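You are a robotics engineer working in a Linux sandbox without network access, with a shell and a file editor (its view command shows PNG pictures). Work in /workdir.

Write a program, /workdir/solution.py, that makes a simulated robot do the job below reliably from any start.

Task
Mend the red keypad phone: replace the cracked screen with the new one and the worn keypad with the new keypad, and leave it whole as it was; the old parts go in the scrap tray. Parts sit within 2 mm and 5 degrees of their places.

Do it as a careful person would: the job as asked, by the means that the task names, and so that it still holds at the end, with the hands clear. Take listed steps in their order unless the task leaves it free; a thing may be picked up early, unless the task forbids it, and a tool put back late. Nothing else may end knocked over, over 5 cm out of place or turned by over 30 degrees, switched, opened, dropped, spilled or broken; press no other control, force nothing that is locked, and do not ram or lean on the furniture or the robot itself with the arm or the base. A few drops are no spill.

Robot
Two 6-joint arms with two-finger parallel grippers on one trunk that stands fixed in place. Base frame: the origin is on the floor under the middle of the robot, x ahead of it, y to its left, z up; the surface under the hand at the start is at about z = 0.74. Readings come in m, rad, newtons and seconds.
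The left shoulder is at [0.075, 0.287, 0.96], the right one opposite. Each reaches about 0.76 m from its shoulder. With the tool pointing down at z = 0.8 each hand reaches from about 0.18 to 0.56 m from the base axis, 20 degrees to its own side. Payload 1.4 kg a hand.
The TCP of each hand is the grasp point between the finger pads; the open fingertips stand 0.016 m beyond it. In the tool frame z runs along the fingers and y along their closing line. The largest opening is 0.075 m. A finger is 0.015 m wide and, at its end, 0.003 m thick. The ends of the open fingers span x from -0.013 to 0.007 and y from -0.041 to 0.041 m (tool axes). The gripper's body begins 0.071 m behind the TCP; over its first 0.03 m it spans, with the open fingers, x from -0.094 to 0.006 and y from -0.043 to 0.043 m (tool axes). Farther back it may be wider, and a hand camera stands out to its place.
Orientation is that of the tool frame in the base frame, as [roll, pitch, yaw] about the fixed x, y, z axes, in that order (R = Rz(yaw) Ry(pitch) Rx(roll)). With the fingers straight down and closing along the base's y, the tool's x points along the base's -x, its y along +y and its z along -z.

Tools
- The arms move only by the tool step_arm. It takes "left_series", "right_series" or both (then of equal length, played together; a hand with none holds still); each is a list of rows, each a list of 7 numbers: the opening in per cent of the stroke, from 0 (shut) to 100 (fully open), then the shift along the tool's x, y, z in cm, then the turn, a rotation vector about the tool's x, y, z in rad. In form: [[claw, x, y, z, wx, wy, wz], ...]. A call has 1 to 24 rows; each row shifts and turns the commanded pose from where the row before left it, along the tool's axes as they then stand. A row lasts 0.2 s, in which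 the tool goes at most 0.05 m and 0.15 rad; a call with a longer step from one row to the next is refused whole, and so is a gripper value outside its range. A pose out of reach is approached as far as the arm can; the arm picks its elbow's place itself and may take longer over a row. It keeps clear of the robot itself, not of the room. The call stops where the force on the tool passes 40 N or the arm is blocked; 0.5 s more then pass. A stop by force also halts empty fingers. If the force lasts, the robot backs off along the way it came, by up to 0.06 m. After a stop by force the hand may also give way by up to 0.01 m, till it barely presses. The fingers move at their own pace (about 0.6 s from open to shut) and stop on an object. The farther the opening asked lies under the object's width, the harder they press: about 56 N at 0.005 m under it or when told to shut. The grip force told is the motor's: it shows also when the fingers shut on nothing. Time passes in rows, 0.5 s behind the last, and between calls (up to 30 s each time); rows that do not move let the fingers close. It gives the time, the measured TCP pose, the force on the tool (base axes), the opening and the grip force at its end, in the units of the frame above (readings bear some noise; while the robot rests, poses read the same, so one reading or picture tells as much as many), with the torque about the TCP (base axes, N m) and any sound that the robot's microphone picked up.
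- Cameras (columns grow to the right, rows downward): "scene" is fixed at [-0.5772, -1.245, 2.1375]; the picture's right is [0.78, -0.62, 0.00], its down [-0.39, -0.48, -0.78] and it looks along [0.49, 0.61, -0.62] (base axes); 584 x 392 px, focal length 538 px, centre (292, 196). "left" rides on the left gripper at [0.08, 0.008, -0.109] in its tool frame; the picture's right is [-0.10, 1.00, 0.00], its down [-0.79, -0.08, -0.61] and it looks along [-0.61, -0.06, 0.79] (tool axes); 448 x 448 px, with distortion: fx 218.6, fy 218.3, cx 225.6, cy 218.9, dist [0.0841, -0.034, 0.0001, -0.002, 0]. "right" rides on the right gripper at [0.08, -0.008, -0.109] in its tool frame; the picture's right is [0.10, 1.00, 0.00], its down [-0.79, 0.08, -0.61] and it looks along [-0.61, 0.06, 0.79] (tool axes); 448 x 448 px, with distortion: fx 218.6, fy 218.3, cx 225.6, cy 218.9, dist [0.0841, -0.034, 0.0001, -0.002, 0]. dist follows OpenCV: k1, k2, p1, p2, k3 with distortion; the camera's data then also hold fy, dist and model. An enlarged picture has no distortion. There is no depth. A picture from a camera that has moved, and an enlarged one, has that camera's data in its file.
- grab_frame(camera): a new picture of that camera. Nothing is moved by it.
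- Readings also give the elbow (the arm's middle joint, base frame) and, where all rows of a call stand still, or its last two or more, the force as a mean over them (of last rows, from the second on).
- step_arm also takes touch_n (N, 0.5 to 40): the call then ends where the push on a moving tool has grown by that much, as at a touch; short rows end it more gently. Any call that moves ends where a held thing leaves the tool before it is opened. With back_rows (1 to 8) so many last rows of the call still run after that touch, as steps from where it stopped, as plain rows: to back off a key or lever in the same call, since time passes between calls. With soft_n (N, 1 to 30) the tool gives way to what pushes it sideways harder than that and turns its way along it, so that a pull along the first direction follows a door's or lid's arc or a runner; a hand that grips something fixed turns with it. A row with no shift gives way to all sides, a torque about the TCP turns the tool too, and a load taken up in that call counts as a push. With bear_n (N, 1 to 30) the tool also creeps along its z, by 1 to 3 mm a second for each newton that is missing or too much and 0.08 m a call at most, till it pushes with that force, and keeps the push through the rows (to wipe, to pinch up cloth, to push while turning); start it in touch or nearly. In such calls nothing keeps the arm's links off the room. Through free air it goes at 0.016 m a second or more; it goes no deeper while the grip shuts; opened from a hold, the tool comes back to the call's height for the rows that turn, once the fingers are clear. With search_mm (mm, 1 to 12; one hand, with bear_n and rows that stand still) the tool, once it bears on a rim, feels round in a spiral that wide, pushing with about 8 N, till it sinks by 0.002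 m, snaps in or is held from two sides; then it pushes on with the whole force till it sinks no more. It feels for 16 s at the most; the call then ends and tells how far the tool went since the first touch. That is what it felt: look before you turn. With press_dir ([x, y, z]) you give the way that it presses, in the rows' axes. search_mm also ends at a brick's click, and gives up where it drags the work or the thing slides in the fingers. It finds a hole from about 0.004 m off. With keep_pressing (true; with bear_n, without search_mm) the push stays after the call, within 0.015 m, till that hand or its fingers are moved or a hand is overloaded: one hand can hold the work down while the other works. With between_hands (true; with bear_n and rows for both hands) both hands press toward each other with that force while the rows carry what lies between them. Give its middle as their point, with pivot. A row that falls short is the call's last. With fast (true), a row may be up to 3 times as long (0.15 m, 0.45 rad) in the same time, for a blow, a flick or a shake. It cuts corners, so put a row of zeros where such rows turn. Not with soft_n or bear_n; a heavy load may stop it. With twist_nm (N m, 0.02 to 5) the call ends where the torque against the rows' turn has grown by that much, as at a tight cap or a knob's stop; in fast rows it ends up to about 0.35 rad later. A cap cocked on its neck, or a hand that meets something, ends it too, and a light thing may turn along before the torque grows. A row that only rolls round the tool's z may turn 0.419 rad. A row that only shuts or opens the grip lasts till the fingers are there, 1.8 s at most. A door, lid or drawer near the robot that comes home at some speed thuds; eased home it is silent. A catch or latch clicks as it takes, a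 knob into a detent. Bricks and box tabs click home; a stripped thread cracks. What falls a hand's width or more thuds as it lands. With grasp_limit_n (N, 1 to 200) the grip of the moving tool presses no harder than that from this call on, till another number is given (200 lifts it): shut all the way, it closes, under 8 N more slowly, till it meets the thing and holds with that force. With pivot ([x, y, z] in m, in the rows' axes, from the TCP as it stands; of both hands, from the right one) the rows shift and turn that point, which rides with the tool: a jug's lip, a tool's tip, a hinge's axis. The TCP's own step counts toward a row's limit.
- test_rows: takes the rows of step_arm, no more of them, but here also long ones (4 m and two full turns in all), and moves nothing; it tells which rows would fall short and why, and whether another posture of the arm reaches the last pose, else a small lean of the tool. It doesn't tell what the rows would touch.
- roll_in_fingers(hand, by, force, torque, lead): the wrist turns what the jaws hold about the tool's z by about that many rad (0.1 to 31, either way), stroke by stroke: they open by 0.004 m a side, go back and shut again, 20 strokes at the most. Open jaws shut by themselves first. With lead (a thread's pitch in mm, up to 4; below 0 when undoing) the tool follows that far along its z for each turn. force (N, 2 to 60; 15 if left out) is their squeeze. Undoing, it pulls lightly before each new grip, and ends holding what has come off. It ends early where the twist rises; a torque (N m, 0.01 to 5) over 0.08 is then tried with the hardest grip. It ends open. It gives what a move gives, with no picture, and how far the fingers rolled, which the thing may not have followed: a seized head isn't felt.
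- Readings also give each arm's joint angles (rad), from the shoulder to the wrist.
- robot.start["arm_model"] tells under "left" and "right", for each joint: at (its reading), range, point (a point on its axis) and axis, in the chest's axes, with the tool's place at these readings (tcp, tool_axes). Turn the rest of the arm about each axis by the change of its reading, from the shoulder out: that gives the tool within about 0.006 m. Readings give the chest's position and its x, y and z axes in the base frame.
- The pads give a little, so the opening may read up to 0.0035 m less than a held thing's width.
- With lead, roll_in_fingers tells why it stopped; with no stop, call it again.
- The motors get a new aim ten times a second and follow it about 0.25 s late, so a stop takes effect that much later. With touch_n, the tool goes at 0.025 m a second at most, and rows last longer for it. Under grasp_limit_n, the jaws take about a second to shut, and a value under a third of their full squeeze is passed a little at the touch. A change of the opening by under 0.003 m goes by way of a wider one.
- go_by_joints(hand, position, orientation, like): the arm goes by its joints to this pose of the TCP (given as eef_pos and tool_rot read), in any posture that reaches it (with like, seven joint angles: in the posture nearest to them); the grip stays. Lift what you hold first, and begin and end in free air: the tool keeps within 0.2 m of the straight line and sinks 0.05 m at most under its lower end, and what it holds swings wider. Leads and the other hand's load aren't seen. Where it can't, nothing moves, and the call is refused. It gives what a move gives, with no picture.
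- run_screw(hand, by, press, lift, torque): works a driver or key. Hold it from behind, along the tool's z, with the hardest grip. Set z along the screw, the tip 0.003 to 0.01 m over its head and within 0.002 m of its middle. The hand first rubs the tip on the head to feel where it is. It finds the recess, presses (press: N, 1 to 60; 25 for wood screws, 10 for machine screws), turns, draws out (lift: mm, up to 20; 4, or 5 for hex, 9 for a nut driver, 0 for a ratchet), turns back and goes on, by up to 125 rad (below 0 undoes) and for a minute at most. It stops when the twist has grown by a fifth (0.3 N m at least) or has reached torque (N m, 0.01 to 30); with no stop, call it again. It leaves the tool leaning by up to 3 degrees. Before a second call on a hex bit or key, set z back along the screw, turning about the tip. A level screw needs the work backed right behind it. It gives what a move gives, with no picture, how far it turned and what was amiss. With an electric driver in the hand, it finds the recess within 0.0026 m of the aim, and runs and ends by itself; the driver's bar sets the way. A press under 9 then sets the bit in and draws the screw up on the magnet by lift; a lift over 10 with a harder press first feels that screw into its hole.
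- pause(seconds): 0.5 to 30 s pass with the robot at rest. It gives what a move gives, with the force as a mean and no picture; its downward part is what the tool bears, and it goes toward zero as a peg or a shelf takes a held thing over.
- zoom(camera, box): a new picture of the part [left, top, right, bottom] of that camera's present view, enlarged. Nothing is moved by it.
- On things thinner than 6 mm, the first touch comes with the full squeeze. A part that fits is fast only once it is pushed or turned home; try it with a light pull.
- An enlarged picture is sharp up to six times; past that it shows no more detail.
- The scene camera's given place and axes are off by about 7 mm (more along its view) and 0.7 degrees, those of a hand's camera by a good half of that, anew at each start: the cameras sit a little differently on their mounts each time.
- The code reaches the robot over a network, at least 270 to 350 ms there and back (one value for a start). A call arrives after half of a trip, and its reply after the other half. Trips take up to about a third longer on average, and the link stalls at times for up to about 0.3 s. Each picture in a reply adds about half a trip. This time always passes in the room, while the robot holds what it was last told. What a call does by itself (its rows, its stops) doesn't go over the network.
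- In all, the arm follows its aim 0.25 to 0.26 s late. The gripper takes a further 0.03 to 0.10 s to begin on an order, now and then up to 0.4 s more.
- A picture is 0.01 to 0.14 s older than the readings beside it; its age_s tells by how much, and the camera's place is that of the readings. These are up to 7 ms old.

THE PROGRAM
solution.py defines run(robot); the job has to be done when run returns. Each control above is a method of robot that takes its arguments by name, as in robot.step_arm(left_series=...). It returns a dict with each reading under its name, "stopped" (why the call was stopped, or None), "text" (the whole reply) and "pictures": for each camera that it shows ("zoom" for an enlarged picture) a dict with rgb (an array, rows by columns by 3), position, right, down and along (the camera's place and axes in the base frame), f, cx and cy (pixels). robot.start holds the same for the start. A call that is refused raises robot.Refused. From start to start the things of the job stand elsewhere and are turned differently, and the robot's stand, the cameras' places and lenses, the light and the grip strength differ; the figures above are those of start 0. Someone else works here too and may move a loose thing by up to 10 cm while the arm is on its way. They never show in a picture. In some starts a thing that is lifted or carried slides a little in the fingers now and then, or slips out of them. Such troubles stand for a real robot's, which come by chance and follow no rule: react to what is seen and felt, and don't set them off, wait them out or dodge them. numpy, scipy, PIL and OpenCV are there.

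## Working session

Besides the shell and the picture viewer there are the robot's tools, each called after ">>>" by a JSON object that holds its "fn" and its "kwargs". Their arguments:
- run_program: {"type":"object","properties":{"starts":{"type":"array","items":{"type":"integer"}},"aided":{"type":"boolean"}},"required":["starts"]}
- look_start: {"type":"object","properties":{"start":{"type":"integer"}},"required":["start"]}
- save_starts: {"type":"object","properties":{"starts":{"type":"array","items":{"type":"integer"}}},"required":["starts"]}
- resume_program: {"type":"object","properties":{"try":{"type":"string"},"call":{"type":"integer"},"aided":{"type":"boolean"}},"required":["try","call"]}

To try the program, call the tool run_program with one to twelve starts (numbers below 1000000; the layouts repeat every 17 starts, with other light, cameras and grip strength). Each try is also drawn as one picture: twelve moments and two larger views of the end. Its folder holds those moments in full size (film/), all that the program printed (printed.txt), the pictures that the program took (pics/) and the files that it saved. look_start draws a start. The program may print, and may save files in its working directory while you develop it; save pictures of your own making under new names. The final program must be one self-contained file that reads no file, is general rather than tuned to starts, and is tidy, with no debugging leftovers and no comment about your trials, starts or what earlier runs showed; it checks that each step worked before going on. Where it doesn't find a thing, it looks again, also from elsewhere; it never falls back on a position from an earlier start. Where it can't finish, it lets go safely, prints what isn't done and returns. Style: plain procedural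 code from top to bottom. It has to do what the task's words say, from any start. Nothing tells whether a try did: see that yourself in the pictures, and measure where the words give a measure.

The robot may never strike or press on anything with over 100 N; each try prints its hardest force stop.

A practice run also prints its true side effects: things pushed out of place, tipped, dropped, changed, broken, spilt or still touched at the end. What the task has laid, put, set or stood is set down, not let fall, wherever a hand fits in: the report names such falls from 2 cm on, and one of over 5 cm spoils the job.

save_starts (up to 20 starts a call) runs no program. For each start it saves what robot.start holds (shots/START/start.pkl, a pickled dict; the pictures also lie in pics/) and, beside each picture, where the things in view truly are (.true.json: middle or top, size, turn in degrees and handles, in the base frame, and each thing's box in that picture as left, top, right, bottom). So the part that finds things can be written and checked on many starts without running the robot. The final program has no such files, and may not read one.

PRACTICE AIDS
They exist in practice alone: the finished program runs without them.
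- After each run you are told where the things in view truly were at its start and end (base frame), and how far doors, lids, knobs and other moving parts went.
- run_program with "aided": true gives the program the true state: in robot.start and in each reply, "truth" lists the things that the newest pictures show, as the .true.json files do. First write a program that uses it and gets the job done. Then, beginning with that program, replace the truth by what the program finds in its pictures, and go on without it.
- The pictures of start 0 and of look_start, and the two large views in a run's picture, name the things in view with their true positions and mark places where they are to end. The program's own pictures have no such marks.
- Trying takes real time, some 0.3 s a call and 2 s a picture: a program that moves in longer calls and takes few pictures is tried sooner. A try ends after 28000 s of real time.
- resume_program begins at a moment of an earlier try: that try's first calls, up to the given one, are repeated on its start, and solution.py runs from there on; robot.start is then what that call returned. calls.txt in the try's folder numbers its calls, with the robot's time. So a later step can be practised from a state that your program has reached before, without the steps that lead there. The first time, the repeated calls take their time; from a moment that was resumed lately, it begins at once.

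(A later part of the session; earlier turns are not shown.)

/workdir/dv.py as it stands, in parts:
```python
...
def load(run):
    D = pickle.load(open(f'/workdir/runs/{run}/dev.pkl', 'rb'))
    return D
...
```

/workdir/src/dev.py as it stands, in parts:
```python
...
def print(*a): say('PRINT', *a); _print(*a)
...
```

```bash
cd /workdir && cat src/d_arm.py src/e_find.py
```

```text
# ---------------------------------------------------------------- moving an arm

JOINTS = [0, 1, 3, 4, 5, 6]
STROKE = 0.075
HEEL = np.array([3.7, 0, 14.7]) * MM  # middle of the fingertips' rounded back corner, in the tool frame
HEEL_RADIUS = 1.9 * MM
# How far each joint trails its command while it slides backward and forward; the shoulder's is per metre of reach.
LAG = np.array([[-0.006, -0.08, -0.02, -0.021, -0.019, -0.015], [0.007, 0.055, 0.013, 0.021, 0.019, 0.015]])
JERK = np.array([0.002, 0.0025, 0.0035, 0.003, 0.002, 0.0025])  # scatter of where a joint comes to rest


def new_hand(robot, side):
    start = robot.start
    model, chest = start["arm_model"][side], np.array(start["chest position"])
    home = frame(*(model["tcp"] + chest))
    home[:3, :3] = Rotation.from_matrix(np.transpose(model["tool_axes"])).as_matrix()
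    hand = {key: np.array(model[key], float)[JOINTS] for key in ("at", "axis", "point", "range")}
    hand["axis"] /= norm(hand["axis"], axis=1, keepdims=True)
    hand["point"] += chest
    hand.update(robot=robot, side=side, home=home, aim=hand["at"].copy(), grip=STROKE, learnt=np.zeros((2, 6)),
                held=None, load=np.eye(4), offset=np.zeros(3), twist=np.eye(4), lens=start["pictures"][side],
                mount=inv(home) @ camera_pose(start["pictures"][side]))
    take_reading(hand, start)
    return hand


def forward(hand, angles):
    """The tool's pose as the motors would read it at these joint angles, and its Jacobian."""
    pose, axes, points = np.eye(4), [], []
    turns = Rotation.from_rotvec(hand["axis"] * (angles - hand["at"])[:, None]).as_matrix()
    for axis, point, turn in zip(hand["axis"], hand["point"], turns):
        axes.append(pose[:3, :3] @ axis)
        points.append(apply(pose, point))
        link = frame(*(point - turn @ point))
        link[:3, :3] = turn
        pose = pose @ link
    pose = pose @ hand["home"]
    return pose, np.c_[np.cross(axes, pose[:3, 3] - points), axes].T


def solve(hand, tool, angles):
    """Joint angles that truly bring the tool to this pose, and whether the arm reaches it with ease."""
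    goal = frame(*-hand["offset"]) @ tool @ inv(hand["twist"])
    low, high = hand["range"].T + [[0.07], [-0.07]]
    low[2] = 0.5  # the elbow stays bent
    for _ in range(40):
        pose, jacobian = forward(hand, angles)
        miss = gap(goal, pose)
        if abs(miss).max() < 1e-6:
            return angles, True
        step = np.linalg.solve(jacobian.T @ jacobian + 1e-6 * np.eye(6), jacobian.T @ miss)
        angles = np.clip(angles + step * min(1, 0.4 / abs(step).max()), low, high)
    return angles, False


def take_reading(hand, reply):
    side = hand["side"]
    pose = frame(*reply[side + "_eef_pos"])
    pose[:3, :3] = Rotation.from_euler("xyz", reply[side + "_tool_rot"]).as_matrix()
    angles = np.array(reply[side + "_joint angles"])[JOINTS]
    by_joints, jacobian = forward(hand, angles)
    weighted = jacobian.T * [16, 16, 16, 1, 1, 1]
    hand["angles"] = angles + np.linalg.solve(weighted @ jacobian + np.eye(6), weighted @ gap(pose, by_joints))
    hand["read"] = forward(hand, hand["angles"])[0]
    hand["tool"] = frame(*hand["offset"]) @ hand["read"] @ hand["twist"]
    hand["opening"] = reply[side + "_opening"]


def correct_reading(hand, seen, known):
    """A thing known to be at one pose was seen at another: the difference is the error of the readings."""
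    hand["tool"] = known @ inv(seen) @ hand["tool"]
    hand["offset"] = hand["tool"][:3, 3] - hand["read"][:3, 3]
    hand["twist"][:3, :3] = hand["read"][:3, :3].T @ hand["tool"][:3, :3]


def send(hand, aims, **options):
    """Leads the arm's command through these joint angles, one row for each unless the step is too long."""
    rows, last = [], forward(hand, hand["aim"])[0]
    for aim in aims:
        pose = forward(hand, aim)[0]
        whole = gap(pose, last)
        count = int(max(norm(whole[:3]) / 0.049, norm(whole[3:]) / 0.148)) + 1
        for _ in range(count):
            shift, turn = whole.reshape(2, 3) / count @ last[:3, :3]
            rows.append([float(v) for v in (100 * hand["grip"] / STROKE, *(100 * shift), *turn)])
            last = moved(last, whole / count)
    hand["aim"] = aims[-1]
    for first in range(0, len(rows), 24):
        reply = hand["robot"].step_arm(**{hand["side"] + "_series": rows[first:first + 24]}, **options)
        take_reading(hand, reply)
        if reply["stopped"]:
            hand["aim"] = hand["angles"].copy()
            break
    DEV_send(hand, reply, len(rows))  # DEV
    return reply


def lags(hand, angles):
    reach = 0.02 + 0.264 * np.sin(angles[1]) + 0.252 * np.sin(angles[1] + angles[2] - 0.24)
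    return LAG * [1, max(reach, 0.15), 1, 1, 1, 1] + hand["learnt"]


def follow(hand, path, free=True):
    """Takes the joints along a path. Each one's command leads it by its lag, which is learnt in free air,
    and is eased at the end, so that the joint does not creep on."""
    aims, aim, last, way = [], hand["aim"], hand["angles"], np.zeros(6)
    for angles in path:
        moves = abs(angles - last) > 0.001
        way = np.where(moves, np.sign(angles - last), way)
        back, forth = lags(hand, angles)
        aim = np.where(moves, angles + np.where(way > 0, forth, back), aim)
        if not aims:
            aims.append(np.where(moves, aim - (angles - last), aim))
        aims.append(aim)
        last = np.where(moves, angles, last)
    reply = send(hand, aims + [aim, aim, aim - 0.25 * way * (forth - back)])
    if free and not reply["stopped"]:
        surprise = abs(way) * (last - hand["angles"])
        usual = np.clip(surprise, -0.015, 0.015)
        hand["learnt"] += surprise - usual + 0.5 * usual * [way < 0, way > 0]
    DEV_follow(hand, way, aim, last, len(path), free)  # DEV
    return reply


def line(hand, start, goal, angles, pace):
    whole = gap(goal, start)
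    count = int(max(norm(whole[:3]) / pace, norm(whole[3:]) / (4 * pace))) + 1
    shares = np.arange(1, count + 1) / count
    if count > 1 or norm(whole[:3]) > 4 * MM:
        shares = np.sin(np.arange(1, count + 3) / (count + 2) * np.pi / 2) ** 2
    path = []
    for share in shares:
        angles, reached = solve(hand, moved(start, whole * share), angles)
        path.append(angles)
    return path, reached


def move(hand, *goals, pace=0.025, free=True):
    """Moves the tool in straight lines through the goals, by about 'pace' a row."""
    path, start = [hand["angles"]], hand["tool"]
    for goal in goals:
        leg, reached = line(hand, start, goal, path[-1], pace)
        if not reached:
            raise RuntimeError("the %s hand does not reach %s" % (hand["side"], goal[:3, 3].round(3)))
        path, start = path + leg, goal
    return follow(hand, path[1:], free)


def nudge(hand, miss, point, tolerance):
    """Cuts a small miss at a point that rides with the tool. A joint that moves at all comes to rest a
    little at random, so only those joints move that gain more than they scatter."""
    jacobian = forward(hand, hand["angles"])[1]
    jacobian[:3] += np.cross(jacobian[3:].T, point - hand["tool"][:3, 3]).T
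    jacobian, miss = jacobian / tolerance[:, None], miss / tolerance
    plans = []
    for chosen in itertools.product((0, 1), repeat=6):
        if any(chosen):
            step = np.linalg.lstsq(jacobian * chosen, miss, rcond=None)[0] * chosen
            scatter = (JERK + 0.08 * abs(step)) * chosen
            plans.append((norm(jacobian @ step - miss) ** 2 + norm(jacobian * scatter) ** 2, tuple(step)))
    step = np.array(min(plans)[1])
    before = hand["angles"]  # DEV
    follow(hand, [hand["angles"] + step])
    DEV_nudge(hand, step, before)  # DEV


def set_grip(hand, opening, **options):
    hand["grip"] = opening
    return send(hand, [hand["aim"]] * 2, **options)


def stance(x, z, lean):
    """The tool's pose in a thing's frame, leaning forward, with the fingertips' lowest points at x and z."""
    pose = np.eye(4)
    pose[:3, :3] = Rotation.from_euler("y", np.pi - lean).as_matrix()
    pose[:3, 3] = (x, 0, z + HEEL_RADIUS) - pose[:3, :3] @ HEEL
    return pose


# ---------------------------------------------------------------- looking with a hand's camera

def snap(hand, points, hide_fingers=True):
    """An enlarged picture that holds these points."""
    lens, eye = hand["lens"], hand["tool"] @ hand["mount"]
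    size = len(lens["rgb"])
    pixels = np.clip(project(new_picture(lens, eye), points), 0, size)
    half = np.clip(np.ptp(pixels, axis=0).max() / 2 + 6, size / 10, size / 2)
    middle = np.clip((pixels.min(0) + pixels.max(0)) / 2, half, size - half)
    box = [float(v) for v in np.r_[middle - half, middle + half]]
    picture = new_picture(hand["robot"].zoom(camera=hand["side"], box=box)["pictures"]["zoom"], eye)
    if hide_fingers:
        tip = [(x, y, 16) for x in (6, -6) for y in (0, 3)]
        knee = [(6, 0, -12), (6, 7.5, -12), (-33, 0, -12), (-33, 7.5, -12)]
        root = [(x, y, -62) for x in (6, -88) for y in (0, 30)]
        hulls = [(np.array(part) * MM + (0, hand["opening"] / 2, 0)) * (1, mirror, 1)
                 for part in (tip + knee, knee + root) for mirror in (1, -1)]
        for hull in hulls + [corners(np.eye(4), (-94, -75, -110), (7, 75, -60))]:
            polygon = cv2.convexHull(np.clip(project(picture, apply(hand["tool"], hull)), -9000, 9000).astype(np.int32))
            cv2.fillConvexPoly(picture["free"], polygon, 0)
            cv2.polylines(picture["free"], [polygon], True, 0, 3)
    DEV_snap(hand, picture)  # DEV
    return picture


def find_mount(hand):
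    """Finds how the camera truly sits on the hand, from the outline of the open fingers."""
    model = finger_outline(STROKE)
    picture = snap(hand, corners(hand["tool"], (0, -60, -25), (10, 60, 22)), hide_fingers=False)
    seen, _ = fit(picture, model, hand["tool"], 12, 6, 0.4, 0.4)
    seen, share = fit(picture, model, moved(hand["tool"], gap(seen, hand["tool"]) * [1, 1, 1, 0, 0, 0]),
                      4, 4, 0.4, 0.4)
    if share > 0.85:
        hand["mount"] = inv(seen) @ picture["eye"]
    return share > 0.85


# ---------------------------------------------------------------- finding things

def reaches(hand, tool):
    return solve(hand, tool, hand["at"])[1]


def side_sign(hand):
    return 1 if hand["side"] == "left" else -1


def travel(hand, goal, clearance):
    """Up, across and down to the goal, with the fingertips at least this high over the table on the way."""
    stops = [raised(tool, max(0, TABLE_Z + clearance - apply(tool, HEEL)[2])) for tool in (hand["tool"], goal)]
    stops = [stop for stop, end in zip(stops, (hand["tool"], goal)) if stop[2, 3] - end[2, 3] > 3 * MM]
    move(hand, *stops, goal, pace=0.02 if hand["held"] else 0.035)


def withdraw(hand):
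    rest = frame(0.27, 0.33 * side_sign(hand), TABLE_Z) @ stance(0, 0.14, 10 * DEG)
    if norm(gap(rest, hand["tool"])[:3]) > 0.03:
        travel(hand, rest, 0.09)


def make_room(job, hand):
    for other in job["hands"]:
        if other is not hand:
            withdraw(other)


def viewpoint(hand, spot, height):
    """A pose of the tool from which its camera has this spot in clear view."""
    for lean in np.array([15, 5, 25, 35]) * DEG:
        tool = frame(spot[0], spot[1], TABLE_Z) @ stance(0.04 - height * np.tan(lean + 12 * DEG), height, lean)
        if reaches(hand, tool):
            return tool
    return None


def look_around(hand, name, spot, radius):
    picture = snap(hand, corners(frame(*spot), (-radius / MM,) * 2 + (0,), (radius / MM,) * 2 + (0,)))
    pose = search(picture, name, spot, radius)
    say('look_around', name, hand['side'], spot * 1e3, radius, None if pose is None else gap(pose, frame(*spot)) * 1e3)  # DEV
    return pose


def find(job, name):
    """Looks for a thing from one viewpoint after another, nearest to where it was last seen first."""
    last = job["places"][name][:3, 3]
    spots = [np.array([x, y, last[2]]) for x in (0.33, 0.49) for y in np.linspace(-0.45, 0.45, 7)]
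    for spot in [last] + sorted(spots, key=lambda spot: norm(spot - last)):
        for hand in sorted(job["hands"], key=lambda hand: -side_sign(hand) * spot[1]):
            tool = viewpoint(hand, spot, 0.14)
            if tool is not None and not hand["held"]:
                make_room(job, hand)
                hand["grip"] = STROKE
                travel(hand, tool, 0.09)
                pose = look_around(hand, name, spot, 0.13 + THINGS[name]["half"][0] * MM)
                if pose is not None:
                    job["places"][name] = pose
                    return
                break
    raise RuntimeError("the %s is nowhere to be seen" % name)


def sight(job, hand, name):
    """A close look at a thing that should be about where it was last seen."""
    guess, thing = job["places"][name], THINGS[name]
    picture = snap(hand, corners(guess, *box_of(name, 14)))
    pose, share = fit(picture, thing["outline"], guess, 8, 6, 3, 5)
    pose, share = fit(picture, thing["outline"], pose, 3, 4, 3, 2)
    say('sight', name, round(share, 2), gap(pose, guess) * 1e3)  # DEV
    if share < 0.65 or not is_genuine(picture, name, pose):
        pose = look_around(hand, name, guess[:3, 3], 0.07 + thing["half"][0] * MM)
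    if pose is None:
        job["lost"].add(name)
        raise RuntimeError("the %s is not where it was" % name)
    job["places"][name] = pose
    return pose


def seat_of(job, name):
    return job["places"]["vice"] @ frame(THINGS[name]["seat"] * MM, 0, SEAT_Z)


def see_held(hand, picture):
    """Finds how the held part now lies in the fingers; it may have slid or swung in them."""
    name = hand["held"]
    model, guess = THINGS[name]["outline"], hand["tool"] @ hand["load"]
    pose, share = fit(picture, model, guess, 3, 3, 5, 3)
    if share < 0.75:
        hinge = hand["tool"] @ frame(*HEEL)
        swung = [moved(hinge, np.r_[0, 0, 0, hinge[:3, 1] * swing * DEG]) @ inv(hinge) @ guess
                 for swing in (0, -8, 8, -16, 16, -25, 25)]
        pose, share = max([(pose, share)] + [fit(picture, model, start, 10, 5, 6, 4) for start in swung],
                          key=lambda result: result[1])
    pose, share = fit(picture, model, pose, 2, 2, 4, 2)
    say('held', name, round(share, 2), gap(pose, guess) * 1e3)  # DEV
    if share < 0.5:
        raise RuntimeError("the %s cannot be made out in the fingers" % name)
    hand["load"] = inv(hand["tool"]) @ pose
    picture["solids"].append((pose, box_of(name, 1)))


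def see_phone(job, hand):
    """Corrects the hand's readings by a look at the phone in its vice."""
    vice = job["places"]["vice"]
    points = corners(vice, (-70, -32, 20), (100, 32, 30))
    if hand["held"]:
        points = np.r_[points, corners(hand["tool"] @ hand["load"], *box_of(hand["held"], 4))]
    picture = snap(hand, points)
    if hand["held"]:
        see_held(hand, picture)
    model = SHUT_PHONE if "cover" in job["fitted"] else OPEN_PHONE
    if model is OPEN_PHONE:
        picture["solids"] += [(seat_of(job, name), box_of(name, 0.5)) for name in job["fitted"]]
    seen, share = fit(picture, model, vice, 6, 4, 2, 2)
    if share < 0.7:
        seen, share = max([(seen, share)] + [fit(picture, model, raised(vice, rise * MM), 25, 8, 4, 6)
                                             for rise in (0, -8, 8)], key=lambda result: result[1])
    seen, share = fit(picture, model, seen, 3, 4, 2, 1)
    say('phone', round(share, 2), gap(seen, vice) * 1e3)  # DEV
    picture["solids"] = []
    if share < 0.5:
        raise RuntimeError("the phone cannot be made out")
    correct_reading(hand, seen, vice)
    return picture


def survey(job):
    """Settles where the cameras sit and where the phone stands."""
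    for hand in job["hands"]:
        withdraw(hand)
        for shift in ((0, 0.05), (0.08, -0.03), (0.06, 0.05), None):
            if find_mount(hand):
                break
            if shift is None:
                raise RuntimeError("the %s camera does not make out its fingers" % hand["side"])
            move(hand, frame(shift[0], shift[1] * side_sign(hand)) @ hand["tool"])
    find(job, "vice")
    for count, hand in enumerate(sorted(job["hands"], key=lambda hand: abs(hand["tool"][1, 3]))):
        make_room(job, hand)
        vice = job["places"]["vice"]
        travel(hand, viewpoint(hand, vice[:3, 3], 0.08), 0.08)
        seen = look_around(hand, "vice", np.r_[vice[:2, 3], TABLE_Z], 0.12)
        if seen is None:
            raise RuntimeError("the phone cannot be made out from near")
        if count == 0:
            level = levelled(seen, TABLE_Z)
            drift = gap(hand["tool"], level @ inv(seen) @ hand["tool"])
            job["places"]["vice"] = frame(*drift[:2]) @ level
        correct_reading(hand, seen, job["places"]["vice"])
```

```bash
cd /workdir && cat src/f_handle.py x2.py src/dev.py dv.py
```

```text
# ---------------------------------------------------------------- taking up and setting down

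def grasp_of(name, lean):
    return stance(-3 * MM, THINGS[name]["hold"][1] * MM, lean)


def choose_hand(job, name, goal):
    """The hand and the most upright lean that serve both where the part lies and where it is to go."""
    places = (job["places"][name], goal)
    hands = sorted(job["hands"], key=lambda hand: -side_sign(hand) * sum(place[1, 3] for place in places))
    for lean in np.array([10, 15, 5, 20, 0, 25, 30, 35, 40]) * DEG:
        for hand in hands:
            if all(reaches(hand, spare @ place @ grasp_of(name, lean))
                   for place in places for spare in (frame(0.01, 0, 0.03), frame(-0.01, 0, 0))):
                say('choose', name, hand['side'], lean / DEG)  # DEV
                return hand, lean
    raise RuntimeError("no hand can take the %s to its place" % name)


def check_hold(job, hand):
    name = hand["held"]
    job["places"][name] = hand["tool"] @ hand["load"]
    if abs(hand["opening"] / MM - THINGS[name]["hold"][0]) > 5:
        hand["held"] = None
        job["places"][name] = levelled(job["places"][name], TABLE_Z + 0.01)
        job["lost"].add(name)
        raise RuntimeError("the %s is not in the fingers" % name)


def pick_up(job, hand, name, lean):
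    grasp, heel = grasp_of(name, lean), frame(*HEEL)
    tolerance = np.array([1.5 * MM, 1.5 * MM, 0.6 * MM, 1.2 * DEG, 3 * DEG, 2 * DEG])
    make_room(job, hand)
    hand["grip"] = (2 * THINGS[name]["half"][1] + 14) * MM
    travel(hand, raised(job["places"][name] @ grasp, 0.03), 0.06)
    if name in job["fitted"]:
        see_phone(job, hand)
    move(hand, raised(sight(job, hand, name) @ grasp, 0.014))
    move(hand, raised(sight(job, hand, name) @ grasp, 0.001), pace=0.01)
    for _ in range(10):
        miss = gap(sight(job, hand, name) @ grasp @ heel, hand["tool"] @ heel)
        say('   miss', miss * 1e3)  # DEV
        if (abs(miss) < tolerance).all():
            break
        nudge(hand, miss, apply(hand["tool"], HEEL), tolerance)
    if (abs(miss) > 3 * tolerance).any():
        raise RuntimeError("the fingers do not get round the %s" % name)
    hand["load"] = inv(hand["tool"]) @ job["places"][name]
    set_grip(hand, 0, grasp_limit_n=30)
    scene_zoom(hand['robot'], job["places"][name][:3, 3])  # DEV
    hand["held"] = name
    check_hold(job, hand)
    move(hand, raised(hand["tool"], 0.016), pace=0.008)
    job["fitted"].discard(name)
    check_hold(job, hand)
    see_held(hand, snap(hand, corners(job["places"][name], *box_of(name, 12))))
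    say('picked', name, hand['opening'])  # DEV


def carry(job, hand, pose, clearance):
    travel(hand, pose @ inv(hand["load"]), clearance + 4 * MM)
    check_hold(job, hand)


def let_go(job, hand):
    name = hand["held"]
    job["places"][name] = hand["tool"] @ hand["load"]
    hand["held"] = None
    set_grip(hand, (2 * THINGS[name]["half"][1] + 9) * MM)
    move(hand, raised(hand["tool"], 0.03), pace=0.015, free=False)


def set_down(job, hand, place):
    carry(job, hand, raised(place, 0.03), 0.036)
    move(hand, raised(place, -3 * MM) @ inv(hand["load"]), pace=0.01, free=False)
    let_go(job, hand)


def park_cover(job):
    place = job["places"]["vice"] @ frame(-0.01, 0.103)
    hand, lean = choose_hand(job, "cover", place)
    pick_up(job, hand, "cover", lean)
    carry(job, hand, raised(place, 0.03), 0.044)
    set_down(job, hand, place)
    sight(job, hand, "cover")


def slot_of(job, name):
    tray = job["places"]["tray"]
    tray = tray @ frame(yaw=np.pi * (tray[0, 0] < 0))
    return tray @ frame(0.012 if name == "worn keypad" else -0.045, 0, 4 * MM)


def scrap(job, name):
    hand, lean = choose_hand(job, name, slot_of(job, name))
    pick_up(job, hand, name, lean)
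    carry(job, hand, levelled(slot_of(job, "cracked screen"), TABLE_Z + 0.04), 0.04)
    sight(job, hand, "tray")
    set_down(job, hand, slot_of(job, name))
    sight(job, hand, name)


def steer(job, hand, goal, tolerance, tries):
    for _ in range(tries):
        see_phone(job, hand)
        part = hand["tool"] @ hand["load"]
        miss = gap(goal, part)
        say('   miss', miss * 1e3)  # DEV
        if (abs(miss) < tolerance).all():
            break
        nudge(hand, miss, part[:3, 3], tolerance)
        check_hold(job, hand)


def report(job, hand, name, what):
    see_phone(job, hand); scene_zoom(hand['robot'], seat_of(job, name)[:3, 3], 8)
    off = gap(hand['tool'] @ hand['load'], seat_of(job, name))
    say('>>>', what, 'off', off * 1e3); return off
def fit_in(job, name):
    seat = seat_of(job, name)
    hand, lean = choose_hand(job, name, seat)
    pick_up(job, hand, name, lean)
    DEV['tag'] = 'fit ' + name
    carry(job, hand, raised(seat, 0.016), 0.044); see_phone(job, hand)
    h = 0.0095 if name == 'cover' else 0.0032
    move(hand, raised(seat, h + 0.001) @ inv(hand['load']), pace=0.008)
    steer(job, hand, raised(seat, h), np.array([0.4 * MM, 0.4 * MM, 0.8 * MM, DEG, 1.5 * DEG, 0.6 * DEG]), 10)
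    DEV['verbose'] = True
    report(job, hand, name, 'hover')
    move(hand, raised(hand['tool'], -h - 0.001), pace=0.004, free=False)
    report(job, hand, name, 'down')
    J = forward(hand, hand['angles'])[1]; KP = np.array([80, 80, 80, 10, 10, 10.]); a0 = hand['aim']
    for F in (3, 8) + ((15,) if name == 'cover' else ()):
        send(hand, [a0 + J[:3].T @ [0, 0, -F] / KP] * 3); report(job, hand, name, f'press {F}')
    a1 = a0 + J[:3].T @ [0, 0, -2] / KP
    for amp in (0.04, 0.07):
        send(hand, [a1 + amp * min(1, t / 2, (20 - t) / 4) * np.array([0, 0, 0, np.cos(t * .7), np.sin(t * .7), 0.5 * np.sin(t * 1.3)]) for t in range(21)])
        report(job, hand, name, f'wiggle {amp}')
    send(hand, [a0])
    let_go(job, hand); DEV['verbose'] = False
    job['fitted'].add(name); pic = see_phone(job, hand)
    pose, q = fit(pic, THINGS[name]['outline'], seat, 4, 3, 4, 4); say('>>> final', name, q, gap(pose, seat) * 1e3, gap(true_pose(TN[name]), true_pose('phone vice')) * 1e3 if DEV['truth'] else '')
    scene_zoom(hand['robot'], seat[:3, 3], 8)
TN = {'cover': 'red front cover', 'new screen': 'new screen', 'new keypad': 'new keypad'}
def run(robot):
    job = {"hands": [new_hand(robot, "left"), new_hand(robot, "right")], "fitted": {"cover", "worn keypad", "cracked screen"}, "lost": set(),
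           "places": {"vice": frame(0.42, -0.001, TABLE_Z)}}
    DEV['tag'] = 'survey'; survey(job); vice = job['places']['vice']
    for name in job['fitted']: job['places'][name] = seat_of(job, name)
    job['places'].update({'tray': frame(0.4, vice[1, 3] + 0.28, TABLE_Z), 'new screen': frame(0.43, vice[1, 3] - 0.22, TABLE_Z + 0.01), 'new keypad': frame(0.38, vice[1, 3] - 0.22, TABLE_Z + 0.01)})
    DEV['tag'] = 'cover'; park_cover(job)
    DEV['tag'] = 'tray'; find(job, 'tray')
    for name in ('worn keypad', 'cracked screen'): DEV['tag'] = name; scrap(job, name)
    for name in ('new screen', 'new keypad', 'cover'):
        DEV['tag'] = name
        if name != 'cover': find(job, name)
        fit_in(job, name)

# ======== DEV ========
import pickle, time, traceback, os
np.set_printoptions(precision=1, suppress=True, linewidth=220)
DEV = dict(pics=[], fits=[], sends=[], nudges=[], n=0, truth={}, t=0, verbose=False)
def say(*a):
    with open('log.txt', 'a') as f: _print(f"[{DEV['n']} {DEV['t']:.0f}s]", *a, file=f)
_print = print
def print(*a): say('PRINT', *a); _print(*a)
REF = {}
def DEV_match(v): pass
def DEV_refine(pose, found, visible): REF[id(pose)] = (found > 0.5, visible)
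def DEV_fit(picture, model, pose, share, guess, prior):
    found, visible = REF[id(pose)]; REF.clear()
    picture.setdefault('fits', []).append(dict(model=model, pose=pose, share=share, found=found, visible=visible, guess=guess, prior=prior, eye=picture['eye'], solids=list(picture['solids'])))
def DEV_snap(hand, picture):
    picture.update(n=DEV['n'], side=hand['side'], tool=hand['tool'].copy(), opening=hand['opening'], truth=dict(DEV['truth']), tag=DEV.get('tag'), eye0=picture['eye'].copy())
    DEV['pics'].append(picture)
    for p in DEV['pics'][:-6]:
        if p['rgb'].dtype != np.uint8: p['rgb'] = p['rgb'].astype(np.uint8); p['free'] = p['free'].astype(np.uint8)
KNOWN = ('left', 'right', 'chest', 't:')
def DEV_send(hand, reply, rows):
    s = hand['side']
    DEV['sends'].append(dict(n=DEV['n'], side=s, aim=hand['aim'].copy(), angles=hand['angles'].copy(), tool=hand['tool'].copy(), F=reply[s + '_wrist_force'], op=hand['opening']))
    if DEV['verbose']: say('   send', s, rows, 'heel', apply(hand['tool'], HEEL) * 1e3, 'lag', (hand['aim'] - hand['angles']) * 1e3, 'F', reply[s + '_wrist_force'], 'op', hand['opening'], reply[s + '_grip_force'])
def DEV_follow(hand, way, aim, last, n, free):
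    DEV.setdefault('follows', []).append(dict(n=DEV['n'], side=hand['side'], way=way, aim=aim, goal=last, angles=hand['angles'].copy(), rows=n, free=free, held=hand['held']))
def DEV_nudge(hand, step, before):
    DEV['nudges'].append(dict(n=DEV['n'], side=hand['side'], step=step, got=hand['angles'] - before, lag=hand['aim'] - hand['angles']))
class Spy:
    def __init__(self, robot):
        self.robot = robot; self.start = robot.start; self.Refused = robot.Refused; self.note(robot.start)
    def note(self, r):
        DEV['t'] = r.get('t', DEV['t'])
        for t in r.get('truth') or []: DEV['truth'][t['name']] = t
    def __getattr__(self, name):
        def f(**kw):
            r = getattr(self.robot, name)(**kw); DEV['n'] += 1; self.note(r)
            extra = [l for l in r['text'].split('\n') if not l.startswith(KNOWN) and (name != 'zoom' or 'heard' in l)]
            if extra or r.get('stopped'): say('REPLY', name, extra, r.get('stopped'))
            return r
        return f
def true_pose(name):
    t = DEV['truth'][name]; return frame(t['centre'][0], t['centre'][1], t['foot_top_z'][0], (t['yaw'] + 90) * DEG)
def scene_zoom(robot, X, k=6):
    sc = DEV.setdefault('scene', robot.start['pictures'].get('scene'))
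    u = project(new_picture(sc, camera_pose(sc)), X); w, h = 292 / k, 196 / k
    u = np.clip(u, [w, h], [584 - w, 392 - h])
    robot.zoom(camera='scene', box=[float(v) for v in (u[0] - w, u[1] - h, u[0] + w, u[1] + h)])
_run = run
def run(robot):
    t0 = time.time(); c0 = time.process_time()
    try: _run(Spy(robot))
    except Exception as e: say(traceback.format_exc()); _print('EXC', repr(e))
    finally:
        for p in DEV['pics']: p['rgb'] = cv2.imencode('.png', p['rgb'].astype(np.uint8))[1]; p['free'] = cv2.imencode('.png', p['free'].astype(np.uint8))[1]
        DEV.pop('scene', None); pickle.dump(DEV, open('dev.pkl', 'wb'))
        say('real', round(time.time() - t0), 'cpu', round(time.process_time() - c0))
"""offline helpers on dev.pkl"""
import pickle, glob, sys
src = ''.join(open(f).read() for f in sorted(glob.glob('/workdir/src/[a-h]_*.py')))
LAST = {}
REF={}; MATCH=[]
def DEV_match(v): MATCH.append(round(float(v),3))
def DEV_refine(pose,found,visible): REF[id(pose)]=(found>0.5,visible)
def DEV_fit(picture, model, pose, share, guess, prior): LAST.update(model=model, pose=pose, share=share, found=REF[id(pose)][0], visible=REF[id(pose)][1], guess=guess, prior=prior, eye=picture['eye']); REF.clear(); ALL.append(dict(LAST)); del ALL[:-50]
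ALL=[]
def DEV_snap(*a): pass
exec(src)
np.set_printoptions(precision=2, suppress=True, linewidth=200)
def load(run):
    D = pickle.load(open(f'/workdir/runs/{run}/dev.pkl', 'rb'))
    return D
def pic(p):
    p = dict(p); p['rgb'] = cv2.imdecode(p['rgb'], -1).astype(np.float32); p['free'] = cv2.imdecode(p['free'], -1).astype(np.float32); return p
def drawfit(img, p, f, k=1):
    p = dict(p, eye=f.get('eye', p['eye'])); m = f['model']
    a = project(p, apply(f['pose'], m['at'] - 0.6*m['half'])); b = project(p, apply(f['pose'], m['at'] + 0.6*m['half']))
    for u, v, fo, vi in zip(a, b, f['found'], f['visible']):
        if vi or fo: cv2.line(img, tuple(np.int32(((u+.5)*k-.5)*16)), tuple(np.int32(((v+.5)*k-.5)*16)), (0,255,0) if fo else (255,0,255), 1, cv2.LINE_AA, 4)
def show(p, k=1, fits=None, label=True):
    img = cv2.resize(p['rgb'].astype(np.uint8), None, fx=k, fy=k, interpolation=cv2.INTER_CUBIC)
    if fits is None:
        fits = {id(f['model']): f for f in p.get('fits', [])}.values()
    for f in fits: drawfit(img, p, f, k)
    if label: cv2.putText(img, f"{p['n']} {p['side']} {p.get('tag')}", (4, 14), 0, 0.45, (255,255,0), 1, cv2.LINE_AA)
    return img
def tile(imgs, cols, out):
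    h = max(i.shape[0] for i in imgs); w = max(i.shape[1] for i in imgs); rows = -(-len(imgs)//cols)
    M = np.zeros((rows*h, cols*w, 3), np.uint8)
    for n, i in enumerate(imgs): M[n//cols*h:n//cols*h+i.shape[0], n%cols*w:n%cols*w+i.shape[1]] = i
    cv2.imwrite(out, M[..., ::-1])
def true_pose(truth, name):
    t = truth[name]; return frame(t['centre'][0], t['centre'][1], t['foot_top_z'][0], (t['yaw'] + 90) * DEG)
if __name__ == '__main__':
    D = load(sys.argv[1]); cols = int(sys.argv[2]); k = float(sys.argv[3]); sel = sys.argv[4:]
    raw = 'raw' in sel
    ps = [p for p in D['pics'] if str(p['n']) in sel or str(p.get('tag')) in sel]
    if not ps: print([(p['n'], p.get('tag')) for p in D['pics']])
    else: tile([show(pic(p), k, [] if raw else None) for p in ps], cols, '/workdir/o.png')
```

```bash
cd /workdir && python3 dv.py 011_start13 3 1.2 157 158 159 160 161 163 165 167 169 && grep -n "" runs/011_start13/log.txt | sed -n '/\[15[0-9] /,$p' | head -70
```

```text
124:[151 262s] sight new keypad 0.94 [ 0.3  1.   1.3 -3.3  5.4 -2.5]
125:[153 265s] sight new keypad 0.93 [-1.4  1.4 -0.1 -5.4 11.3 -2.4]
126:[153 265s]    miss [-1.5  0.7 -1.2 -5.  11.6 -2.4]
127:[155 267s] sight new keypad 0.94 [ 0.9 -0.1 -0.2  0.5 -3.2  1.8]
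128:[155 267s]    miss [-0.1  0.4 -0.2 -6.3  5.3  7.8]
129:[159 273s] held new keypad 0.87 [ -8.   -1.9   1.3   3.8 -63.   -5.3]
130:[159 273s] picked new keypad 0.035
131:[161 279s] held new keypad 0.78 [-8.1 -0.1 -0.1 -8.4 12.7 -2.5]
132:[161 279s] phone 0.67 [-1.   0.3 -1.5  1.5  2.1  4. ]
133:[163 283s] held new keypad 0.83 [-0.1 -0.   0.1  6.9  1.6 -1.6]
134:[163 283s] phone 0.82 [ 1.5 -1.3 -0.3 -0.2 -1.4 -4.3]
135:[163 283s]    miss [ 2.6  1.1 -4.5 -2.3 -9.8 -5.8]
136:[165 286s] held new keypad 0.77 [ -0.2   0.   -0.1  -3.1 -18.1  -0.4]
137:[165 286s] phone 0.79 [ 0.4 -0.4 -0.2 -2.6 -1.3 -3.2]
138:[165 286s]    miss [ 2.2  0.9 -4.2 -0.4  9.9 -4. ]
139:[167 288s] held new keypad 0.78 [-1.  -0.  -0.3 18.  53.5  8.5]
140:[167 288s] phone 0.82 [ 0.  -0.1 -0.1  0.1  0.1  0.2]
141:[167 288s]    miss [  2.6   0.7  -3.7 -18.7 -41.3 -11.9]
142:[169 291s] held new keypad 0.74 [ -4.2  -0.1   1.6 -15.5 169.6   1.1]
143:[169 291s] phone 0.81 [0.  0.1 0.1 0.6 0.2 0.3]
144:[169 291s]    miss [   5.7   -0.    -5.    -3.7 -205.8    3.5]
145:[171 294s] held new keypad 0.72 [  -4.8    0.6   -0.9  -52.6 -158.6  -31.7]
146:[171 294s] phone 0.76 [-0.1 -0.1 -0.1 -1.3 -0.9 -0.3]
147:[171 294s]    miss [  9.1  -0.9  -3.6  45.  -41.7  40.9]
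148:[173 297s] held new keypad 0.68 [  4.4  -0.3  -0.2  75.  107.   18.8]
149:[173 297s] phone 0.79 [ 0.4 -0.3  0.1 -1.8 -0.5  2.1]
150:[173 297s]    miss [   3.3    1.1   -2.4  -25.  -139.5  -15.5]
151:[175 300s] held new keypad 0.82 [  1.2   0.7  10.2 -63.7 483.  -12.2]
152:[175 300s] phone 0.85 [ 0.4  0.  -0.   0.5 -0.8 -3.9]
153:[175 300s]    miss [   1.1   -0.3  -12.4   37.7 -617.3   18.1]
154:[177 303s] held new keypad 0.76 [-0.8 -0.  -0.6 -1.2 39.8 -4.4]
155:[177 303s] phone 0.85 [-0.2 -0.2 -0.7 -2.   1.   2.6]
156:[177 303s]    miss [   1.1    0.   -11.    43.6 -654.3    8.7]
157:[179 306s] held new keypad 0.77 [-0.1 -0.   0.1  0.  -0.8 -1.9]
158:[179 306s] phone 0.83 [-0.2 -0.2 -0.6 -1.3 -0.1 -1.4]
159:[179 306s]    miss [   0.3   -0.2  -10.9   47.4 -653.8    3.4]
160:[181 308s] held new keypad 0.77 [-0.2  0.   0.2 -1.1 -0.4  0.8]
161:[181 308s] phone 0.72 [ 0.1  0.1 -0.4  0.7  0.   0.4]
162:[181 308s]    miss [  -0.5   -0.9  -10.9   51.4 -654.6    3.5]
163:[183 311s] held new keypad 0.76 [ 1.6  0.3  2.6  6.4 29.2 -9.9]
164:[183 311s] phone 0.84 [-0.   0.1 -0.1  0.   0.1 -0.4]
165:[184 311s] >>> hover off [  2.8   1.7  15.2 -43.2 684.6  -7.9]
166:[185 315s]    send right 8 heel [350.  -28.1 775.9] lag [  -5.7   85.9   22.9 -144.6   39.5   -1.2] F [-6.7, -3.7, 22.3] op 0.0352 26.5
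167:[186 315s] held new keypad 0.76 [-0.4 -0.5  0.2 -0.4  7.8 -9.2]
168:[186 315s] phone 0.77 [ 0.3  0.   0.1 -0.7 -0.4  0. ]
169:[187 315s] >>> down off [  3.4   2.   15.7 -41.  692.8 -15. ]
170:[188 317s]    send right 3 heel [349.8 -27.6 775.7] lag [  -6.5   99.7   31.2 -140.7   41.7   -1.7] F [-5.7, -1.8, 22.4] op 0.0352 26.2
171:[189 317s] held new keypad 0.82 [  0.1  -0.6  -0.3 -17.    3.8   5.1]
172:[189 317s] phone 0.83 [-0.5 -0.  -0.2 -0.9  0.6  0.2]
173:[190 317s] >>> press 3 off [  4.    1.9  15.3 -57.4 694.4 -15.1]
174:[191 320s]    send right 3 heel [350.  -27.4 774.8] lag [  -7.2  120.8   44.7 -135.6   45.7   -1.9] F [-6.3, -2.9, 26.4] op 0.0352 27.0
175:[192 320s] held new keypad 0.76 [-0.3 -0.3  0.5 -4.3  0.6  0.4]
176:[192 320s] phone 0.81 [-0.7 -0.2 -1.  -0.8  2.   1. ]
177:[193 320s] >>> press 8 off [  4.    2.   15.7 -61.2 693.6 -16.2]
178:[194 326s]    send right 21 heel [352.  -26.2 776.8] lag [  -7.1   93.9   30.5 -136.7   41.4    0.9] F [-4.6, -2.5, 21.8] op 0.0352 26.3
179:[195 326s] held new keypad 0.81 [ -2.3  -0.9  -1.4 -10.1 -39.3   2. ]
180:[195 326s] phone 0.83 [ 0.5  0.2  0.8  1.7 -1.4 -1.7]
181:[196 326s] >>> wiggle 0.04 off [  2.7   1.9  14.5 -70.4 651.1 -14.4]
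182:[197 333s]    send right 21 heel [352.9 -25.2 776.4] lag [  -8.    94.    32.2 -132.1   39.7    4.3] F [-5.9, -2.0, 21.3] op 0.0352 26.8
183:[198 333s] held new keypad 0.74 [  0.9  -0.7   1.7   1.5  82.8 -17.9]
184:[198 333s] phone 0.81 [ 0.4  0.1  0.3 -0.8 -0.9 -0.1]
185:[199 333s] >>> wiggle 0.07 off [  4.5   2.1  16.3 -62.2 729.1 -23.6]
186:[200 335s]    send right 1 heel [353.1 -24.9 776.5] lag [  -7.8   84.4   28.4 -133.2   38.     3.6] F [-5.8, -1.9, 20.3] op 0.0352 27.1
187:[201 337s]    send right 2 heel [352.9 -19.  777.3] lag [ -12.6   85.1   29.5 -121.    51.8    0.7] F [-4.3, -2.4, 19.2] op 0.0492 0.1
188:[202 339s]    send right 9 heel [365.5 -19.8 794.6] lag [ -6.7  -8.6 -14.5  -5.4  16.2   2. ] F [0.1, 0.3, -0.2] op 0.0492 0.0
189:[203 339s] phone 0.68 [ 0.9  0.1  4.   4.5 -1.5 -0.7]
190:[203 339s] >>> final new keypad 0.5754315707758905 [ -2.7   0.3  -4.   12.3 -20.9  -3. ] [ 3.   5.  29.   0.   0.  69.8]
191:[204 339s] choose cover left 10.0
192:[207 350s] sight cover 0.99 [-2.5 -1.7 -1.2 -3.3 -1.1 -2.8]
193:[209 353s] sight cover 0.99 [-0.8 -1.1  0.1 -3.7  3.8 -2.9]
```

View /workdir/o.png

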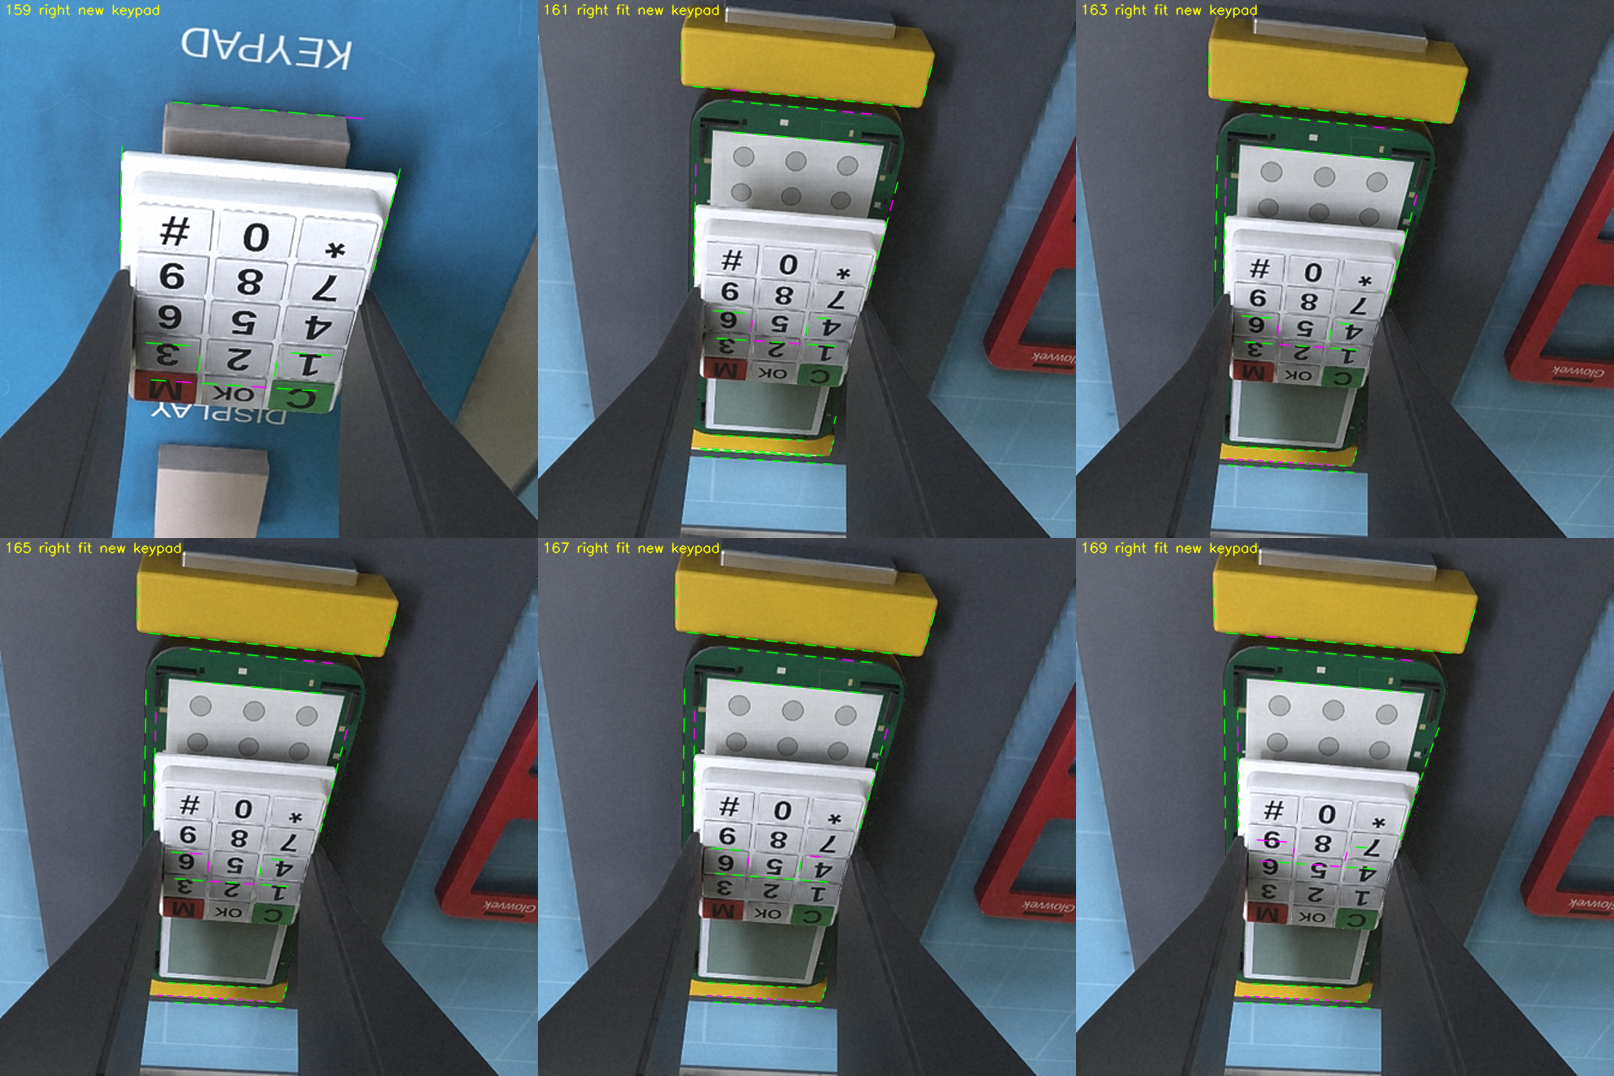

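```bash
cd /workdir && cat ed.py && cat > t19.py <<'E'
from dv import *
np.set_printoptions(precision=1, suppress=True, linewidth=200)
for run in sys.argv[1:]:
    D=load(run)
    for r in D['nudges']:
        if r['n']<160: print(run[-2:], r['n'], r['side'][0], 'step', r['step']*1e3, 'got', r['got']*1e3, 'lag', r['lag']*1e3)
E
python3 t19.py 011_start13 011_start12
```

```text
def sub(f,*pairs):
    s=open(f).read()
    for a,b in zip(pairs[::2],pairs[1::2]):
        assert a in s,(f,a)
        s=s.replace(a,b)
    open(f,'w').write(s)
def between(f,a,b,new):
    s=open(f).read(); i=s.index(a); j=s.index(b,i+1) if b else len(s)
    open(f,'w').write(s[:i]+new+s[j:])
13 19 l step [ 0.  -0.   0.   0.   0.   5.1] got [0.6 0.2 0.2 0.1 1.3 3.8] lag [  5.9  12.6   0.8  -8.7 -11.8   9.8]
13 21 l step [0.  0.  0.  0.  0.  3.1] got [0.3 0.  0.  0.1 0.  1.6] lag [  5.6  12.5   0.7  -8.8 -11.8  10.5]
13 23 l step [ 0.  -0.   0.   0.   0.   0.8] got [ 1.1  1.2 -0.5 -0.2  0.3  1.5] lag [  4.6  11.4   1.2  -8.6 -12.2   9. ]
13 25 l step [0.  0.  0.  0.  0.  0.1] got [ 0.3  0.   0.3  0.  -0.1  0.2] lag [  4.2  11.3   1.   -8.6 -12.1   8.8]
13 46 l step [  0.   -0.    6.  -11.3   2.1   0. ] got [-0.4  0.5  6.2 -8.1 -0.6  0.6] lag [ -3.9  13.    2.6 -11.3  12.2   6.2]
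13 66 l step [  0.   -0.    9.  -16.7   7.3   0. ] got [  0.7   0.9  10.6 -21.2   6.9  -0.1] lag [-5.  15.7 -0.9 -7.  10.5  5.2]
13 68 l step [ 0.   0.   0.   0.   0.  -6.2] got [ 0.6  0.3  0.2  0.3  1.2 -7. ] lag [ -5.7  15.4  -1.1  -7.3   9.2 -10.8]
13 70 l step [0.  0.  0.  0.  0.  1.1] got [-1.   0.2  0.9 -1.1 -0.7  5.9] lag [-4.7 15.2 -1.9 -6.1  9.9  2.1]
13 72 l step [ 0.  -0.  -5.5  6.6  0.  -4.7] got [-0.6 -0.4 -0.3  1.5 -0.7 -9.1] lag [ -4.1  15.7 -16.8  14.7  10.6  -7.4]
13 74 l step [ 0.  -0.  -5.3  5.8  0.   0. ] got [-0.9 -0.1 -0.3 -0.3  0.2 -0.5] lag [ -3.2  15.8 -18.5  17.6  10.5  -7. ]
13 76 l step [ 0.  -0.  -5.7  8.3  0.   4.9] got [ 1.   0.1 -0.9  2.8  0.4  6.5] lag [ -4.3  15.7 -20.2  19.3  10.    4. ]
13 78 l step [ 0.   0.  -5.4  6.5  0.   0. ] got [ 0.   0.3 -0.5  2.2  0.9  0.2] lag [ -4.3  15.4 -22.1  20.2   9.1   3.8]
13 80 l step [0.  0.  0.  0.  0.  8.2] got [-1.2  0.8 -2.4  1.4 -1.6  7.4] lag [ -3.1  14.6 -19.7  18.7  10.6   5.8]
13 82 l step [ 0.   0.   0.   0.   0.  -2.9] got [ 0.   0.4 -1.6 -0.   0.6 -2.1] lag [ -3.2  14.1 -18.1  18.8  10.1 -11.1]
13 104 r step [ 0.   2.9  0.   0.  -2.6  0. ] got [ 0.1  2.9 -0.   0.  -3.9  0. ] lag [ 5.2 10.4  3.8 -9.5 -7.5  6.2]
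13 114 r step [ 0.  -0.   0.   0.   0.   1.2] got [ 0.1  0.2 -0.1 -0.1 -0.   0.1] lag [  4.8   9.9  -7.9 -11.1  12.1   8.3]
13 116 r step [ 0.  0.  0.  0.  0. -3.] got [ 0.3  0.1 -0.3 -0.2 -0.1 -1.3] lag [  4.5   9.8  -7.6 -10.9  12.2  -9.3]
13 118 r step [0.  0.  0.  0.  2.7 0. ] got [ 0.5  0.5 -1.3  0.7  7.  -0.8] lag [  4.    9.3  -6.3 -11.7   5.4  -8.5]
13 120 r step [ 0.   3.5 -0.  -0.  -2.9  4.8] got [-0.2  9.7 -0.5 -2.  -3.4  1.9] lag [ 4.2  2.2 -5.8 -9.7 -8.4 10.3]
13 122 r step [ 0.  -5.   0.   0.   0.   6.8] got [-0.7 -5.9 -2.   1.7 -0.9  7.2] lag [  4.8 -23.8  -3.8 -11.4  -7.5   8.1]
13 154 r step [0.  5.1 0.  0.  0.  9. ] got [-0.7  5.6 -0.5 -1.9 -0.3  8. ] lag [  1.2   3.7   8.9 -10.6   7.3   7.4]
12 22 l step [ 0.   4.5  0.   0.   0.  -4.1] got [ 0.2  8.1  0.  -0.4  0.5 -2.4] lag [ -3.8   8.8   4.8 -10.    6.3  -7.7]
12 24 l step [ 0.  0. -6.  6.  0.  0.] got [ -1.3  -0.7 -10.2   9.7   0.3  -0.7] lag [-2.5  9.4 -8.7  6.8  6.  -7.1]
12 26 l step [0.  0.  0.  3.8 0.  0. ] got [-0.3  0.6 -0.8 -0.3 -0.8 -0.2] lag [-2.3  8.8 -7.9 13.2  6.8 -6.9]
12 28 l step [0.  0.  0.  4.2 0.  0. ] got [ 0.2  0.1 -0.1 11.1  0.3  0.1] lag [-2.5  8.7 -7.8  3.7  6.5 -7. ]
12 30 l step [  0.   -0.    5.  -13.2   0.    3.6] got [ -0.1   0.4   9.3 -15.5   0.6   3.7] lag [ -2.4   8.3   2.4 -10.9   5.9   7.2]
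12 32 l step [ 0.   0.  -5.5  0.  -2.4  0. ] got [-0.6 -0.6 -0.6 -0.8 -4.2 -1.4] lag [ -1.8   8.8 -16.7 -10.2  -8.    8.6]
12 34 l step [ 0.   0.  -4.7  0.  -4.4 -6.4] got [ 0.2  0.1 -8.8 -0.3 -5.1 -6.8] lag [-2.   8.7 -9.5 -9.9 -8.4 -6.3]
12 36 l step [0.  0.  0.  9.1 0.  0. ] got [-0.3  0.7 -1.2  7.8  0.  -0.7] lag [-1.7  8.  -8.4  9.6 -8.4 -5.6]
12 38 l step [0.  0.  0.  3.7 0.  0. ] got [-0.8  0.1 -0.2  6.6  0.4 -0.1] lag [-0.9  8.  -8.2  5.9 -8.8 -5.5]
12 40 l step [ 0.  -0.  -0.   0.   4.4 14.2] got [ 1.   0.  -0.2 -0.   4.9  9.8] lag [-1.9  7.9 -8.   5.9  7.6 11.6]
12 60 l step [ 0.   0.   0.   0.  -3.5  0. ] got [-0.7 -0.1  1.3 -0.2 -5.3 -1.2] lag [  6.1  10.2   7.1 -13.7  -6.5  10.1]
12 62 l step [0.  0.  0.  0.  0.  8.1] got [ 0.2  0.3  0.2 -0.1  0.6 11.5] lag [  5.9   9.9   6.9 -13.7  -7.1   6.7]
12 82 l step [  0.   -0.    8.7 -12.5   0.    4.5] got [  0.1  -0.1   8.7 -13.6  -0.3   3.9] lag [ -2.9  10.5   8.7 -14.4 -10.5   9.8]
12 105 l step [  0.   -0.  -31.5  11.9   4.3  -3. ] got [  0.7  -2.9 -27.9   4.4   2.7  -2.6] lag [ -0.4  14.5 -28.2  20.1  11.1  -5.6]
12 115 l step [0.  0.  0.  0.  5.8 0. ] got [-0.1  0.4  0.2 -0.   1.5 -0.1] lag [-2.3 15.3 -2.  -7.7 14.2  5.3]
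12 117 l step [0.  0.  0.  0.  3.8 0. ] got [-0.3  0.4  0.3  0.1  2.   0.9] lag [-2.  14.9 -2.2 -7.9 13.3  4.5]
12 119 l step [0.  0.  0.  0.  0.  1.1] got [0.3 0.  0.3 0.1 1.  0.1] lag [-2.3 14.9 -2.5 -7.9 12.3  7.5]
12 121 l step [0.  0.  0.  0.  0.  2.6] got [-0.2  1.  -0.6 -0.2  0.  -0.1] lag [-2.1 13.9 -2.  -7.7 12.3  9.5]
12 123 l step [0.  0.  0.  0.  0.  4.2] got [-0.5  0.1  0.6 -1.3 -0.3 -0.2] lag [-1.6 13.7 -2.6 -6.5 12.6 12.3]
12 157 l step [ 0.   0.   0.  -8.5  7.3  0. ] got [ 0.2 -0.2  0.2 -4.6  5.4 -0.2] lag [  2.3  14.5  -4.6 -13.3  11.9  -3.9]
```

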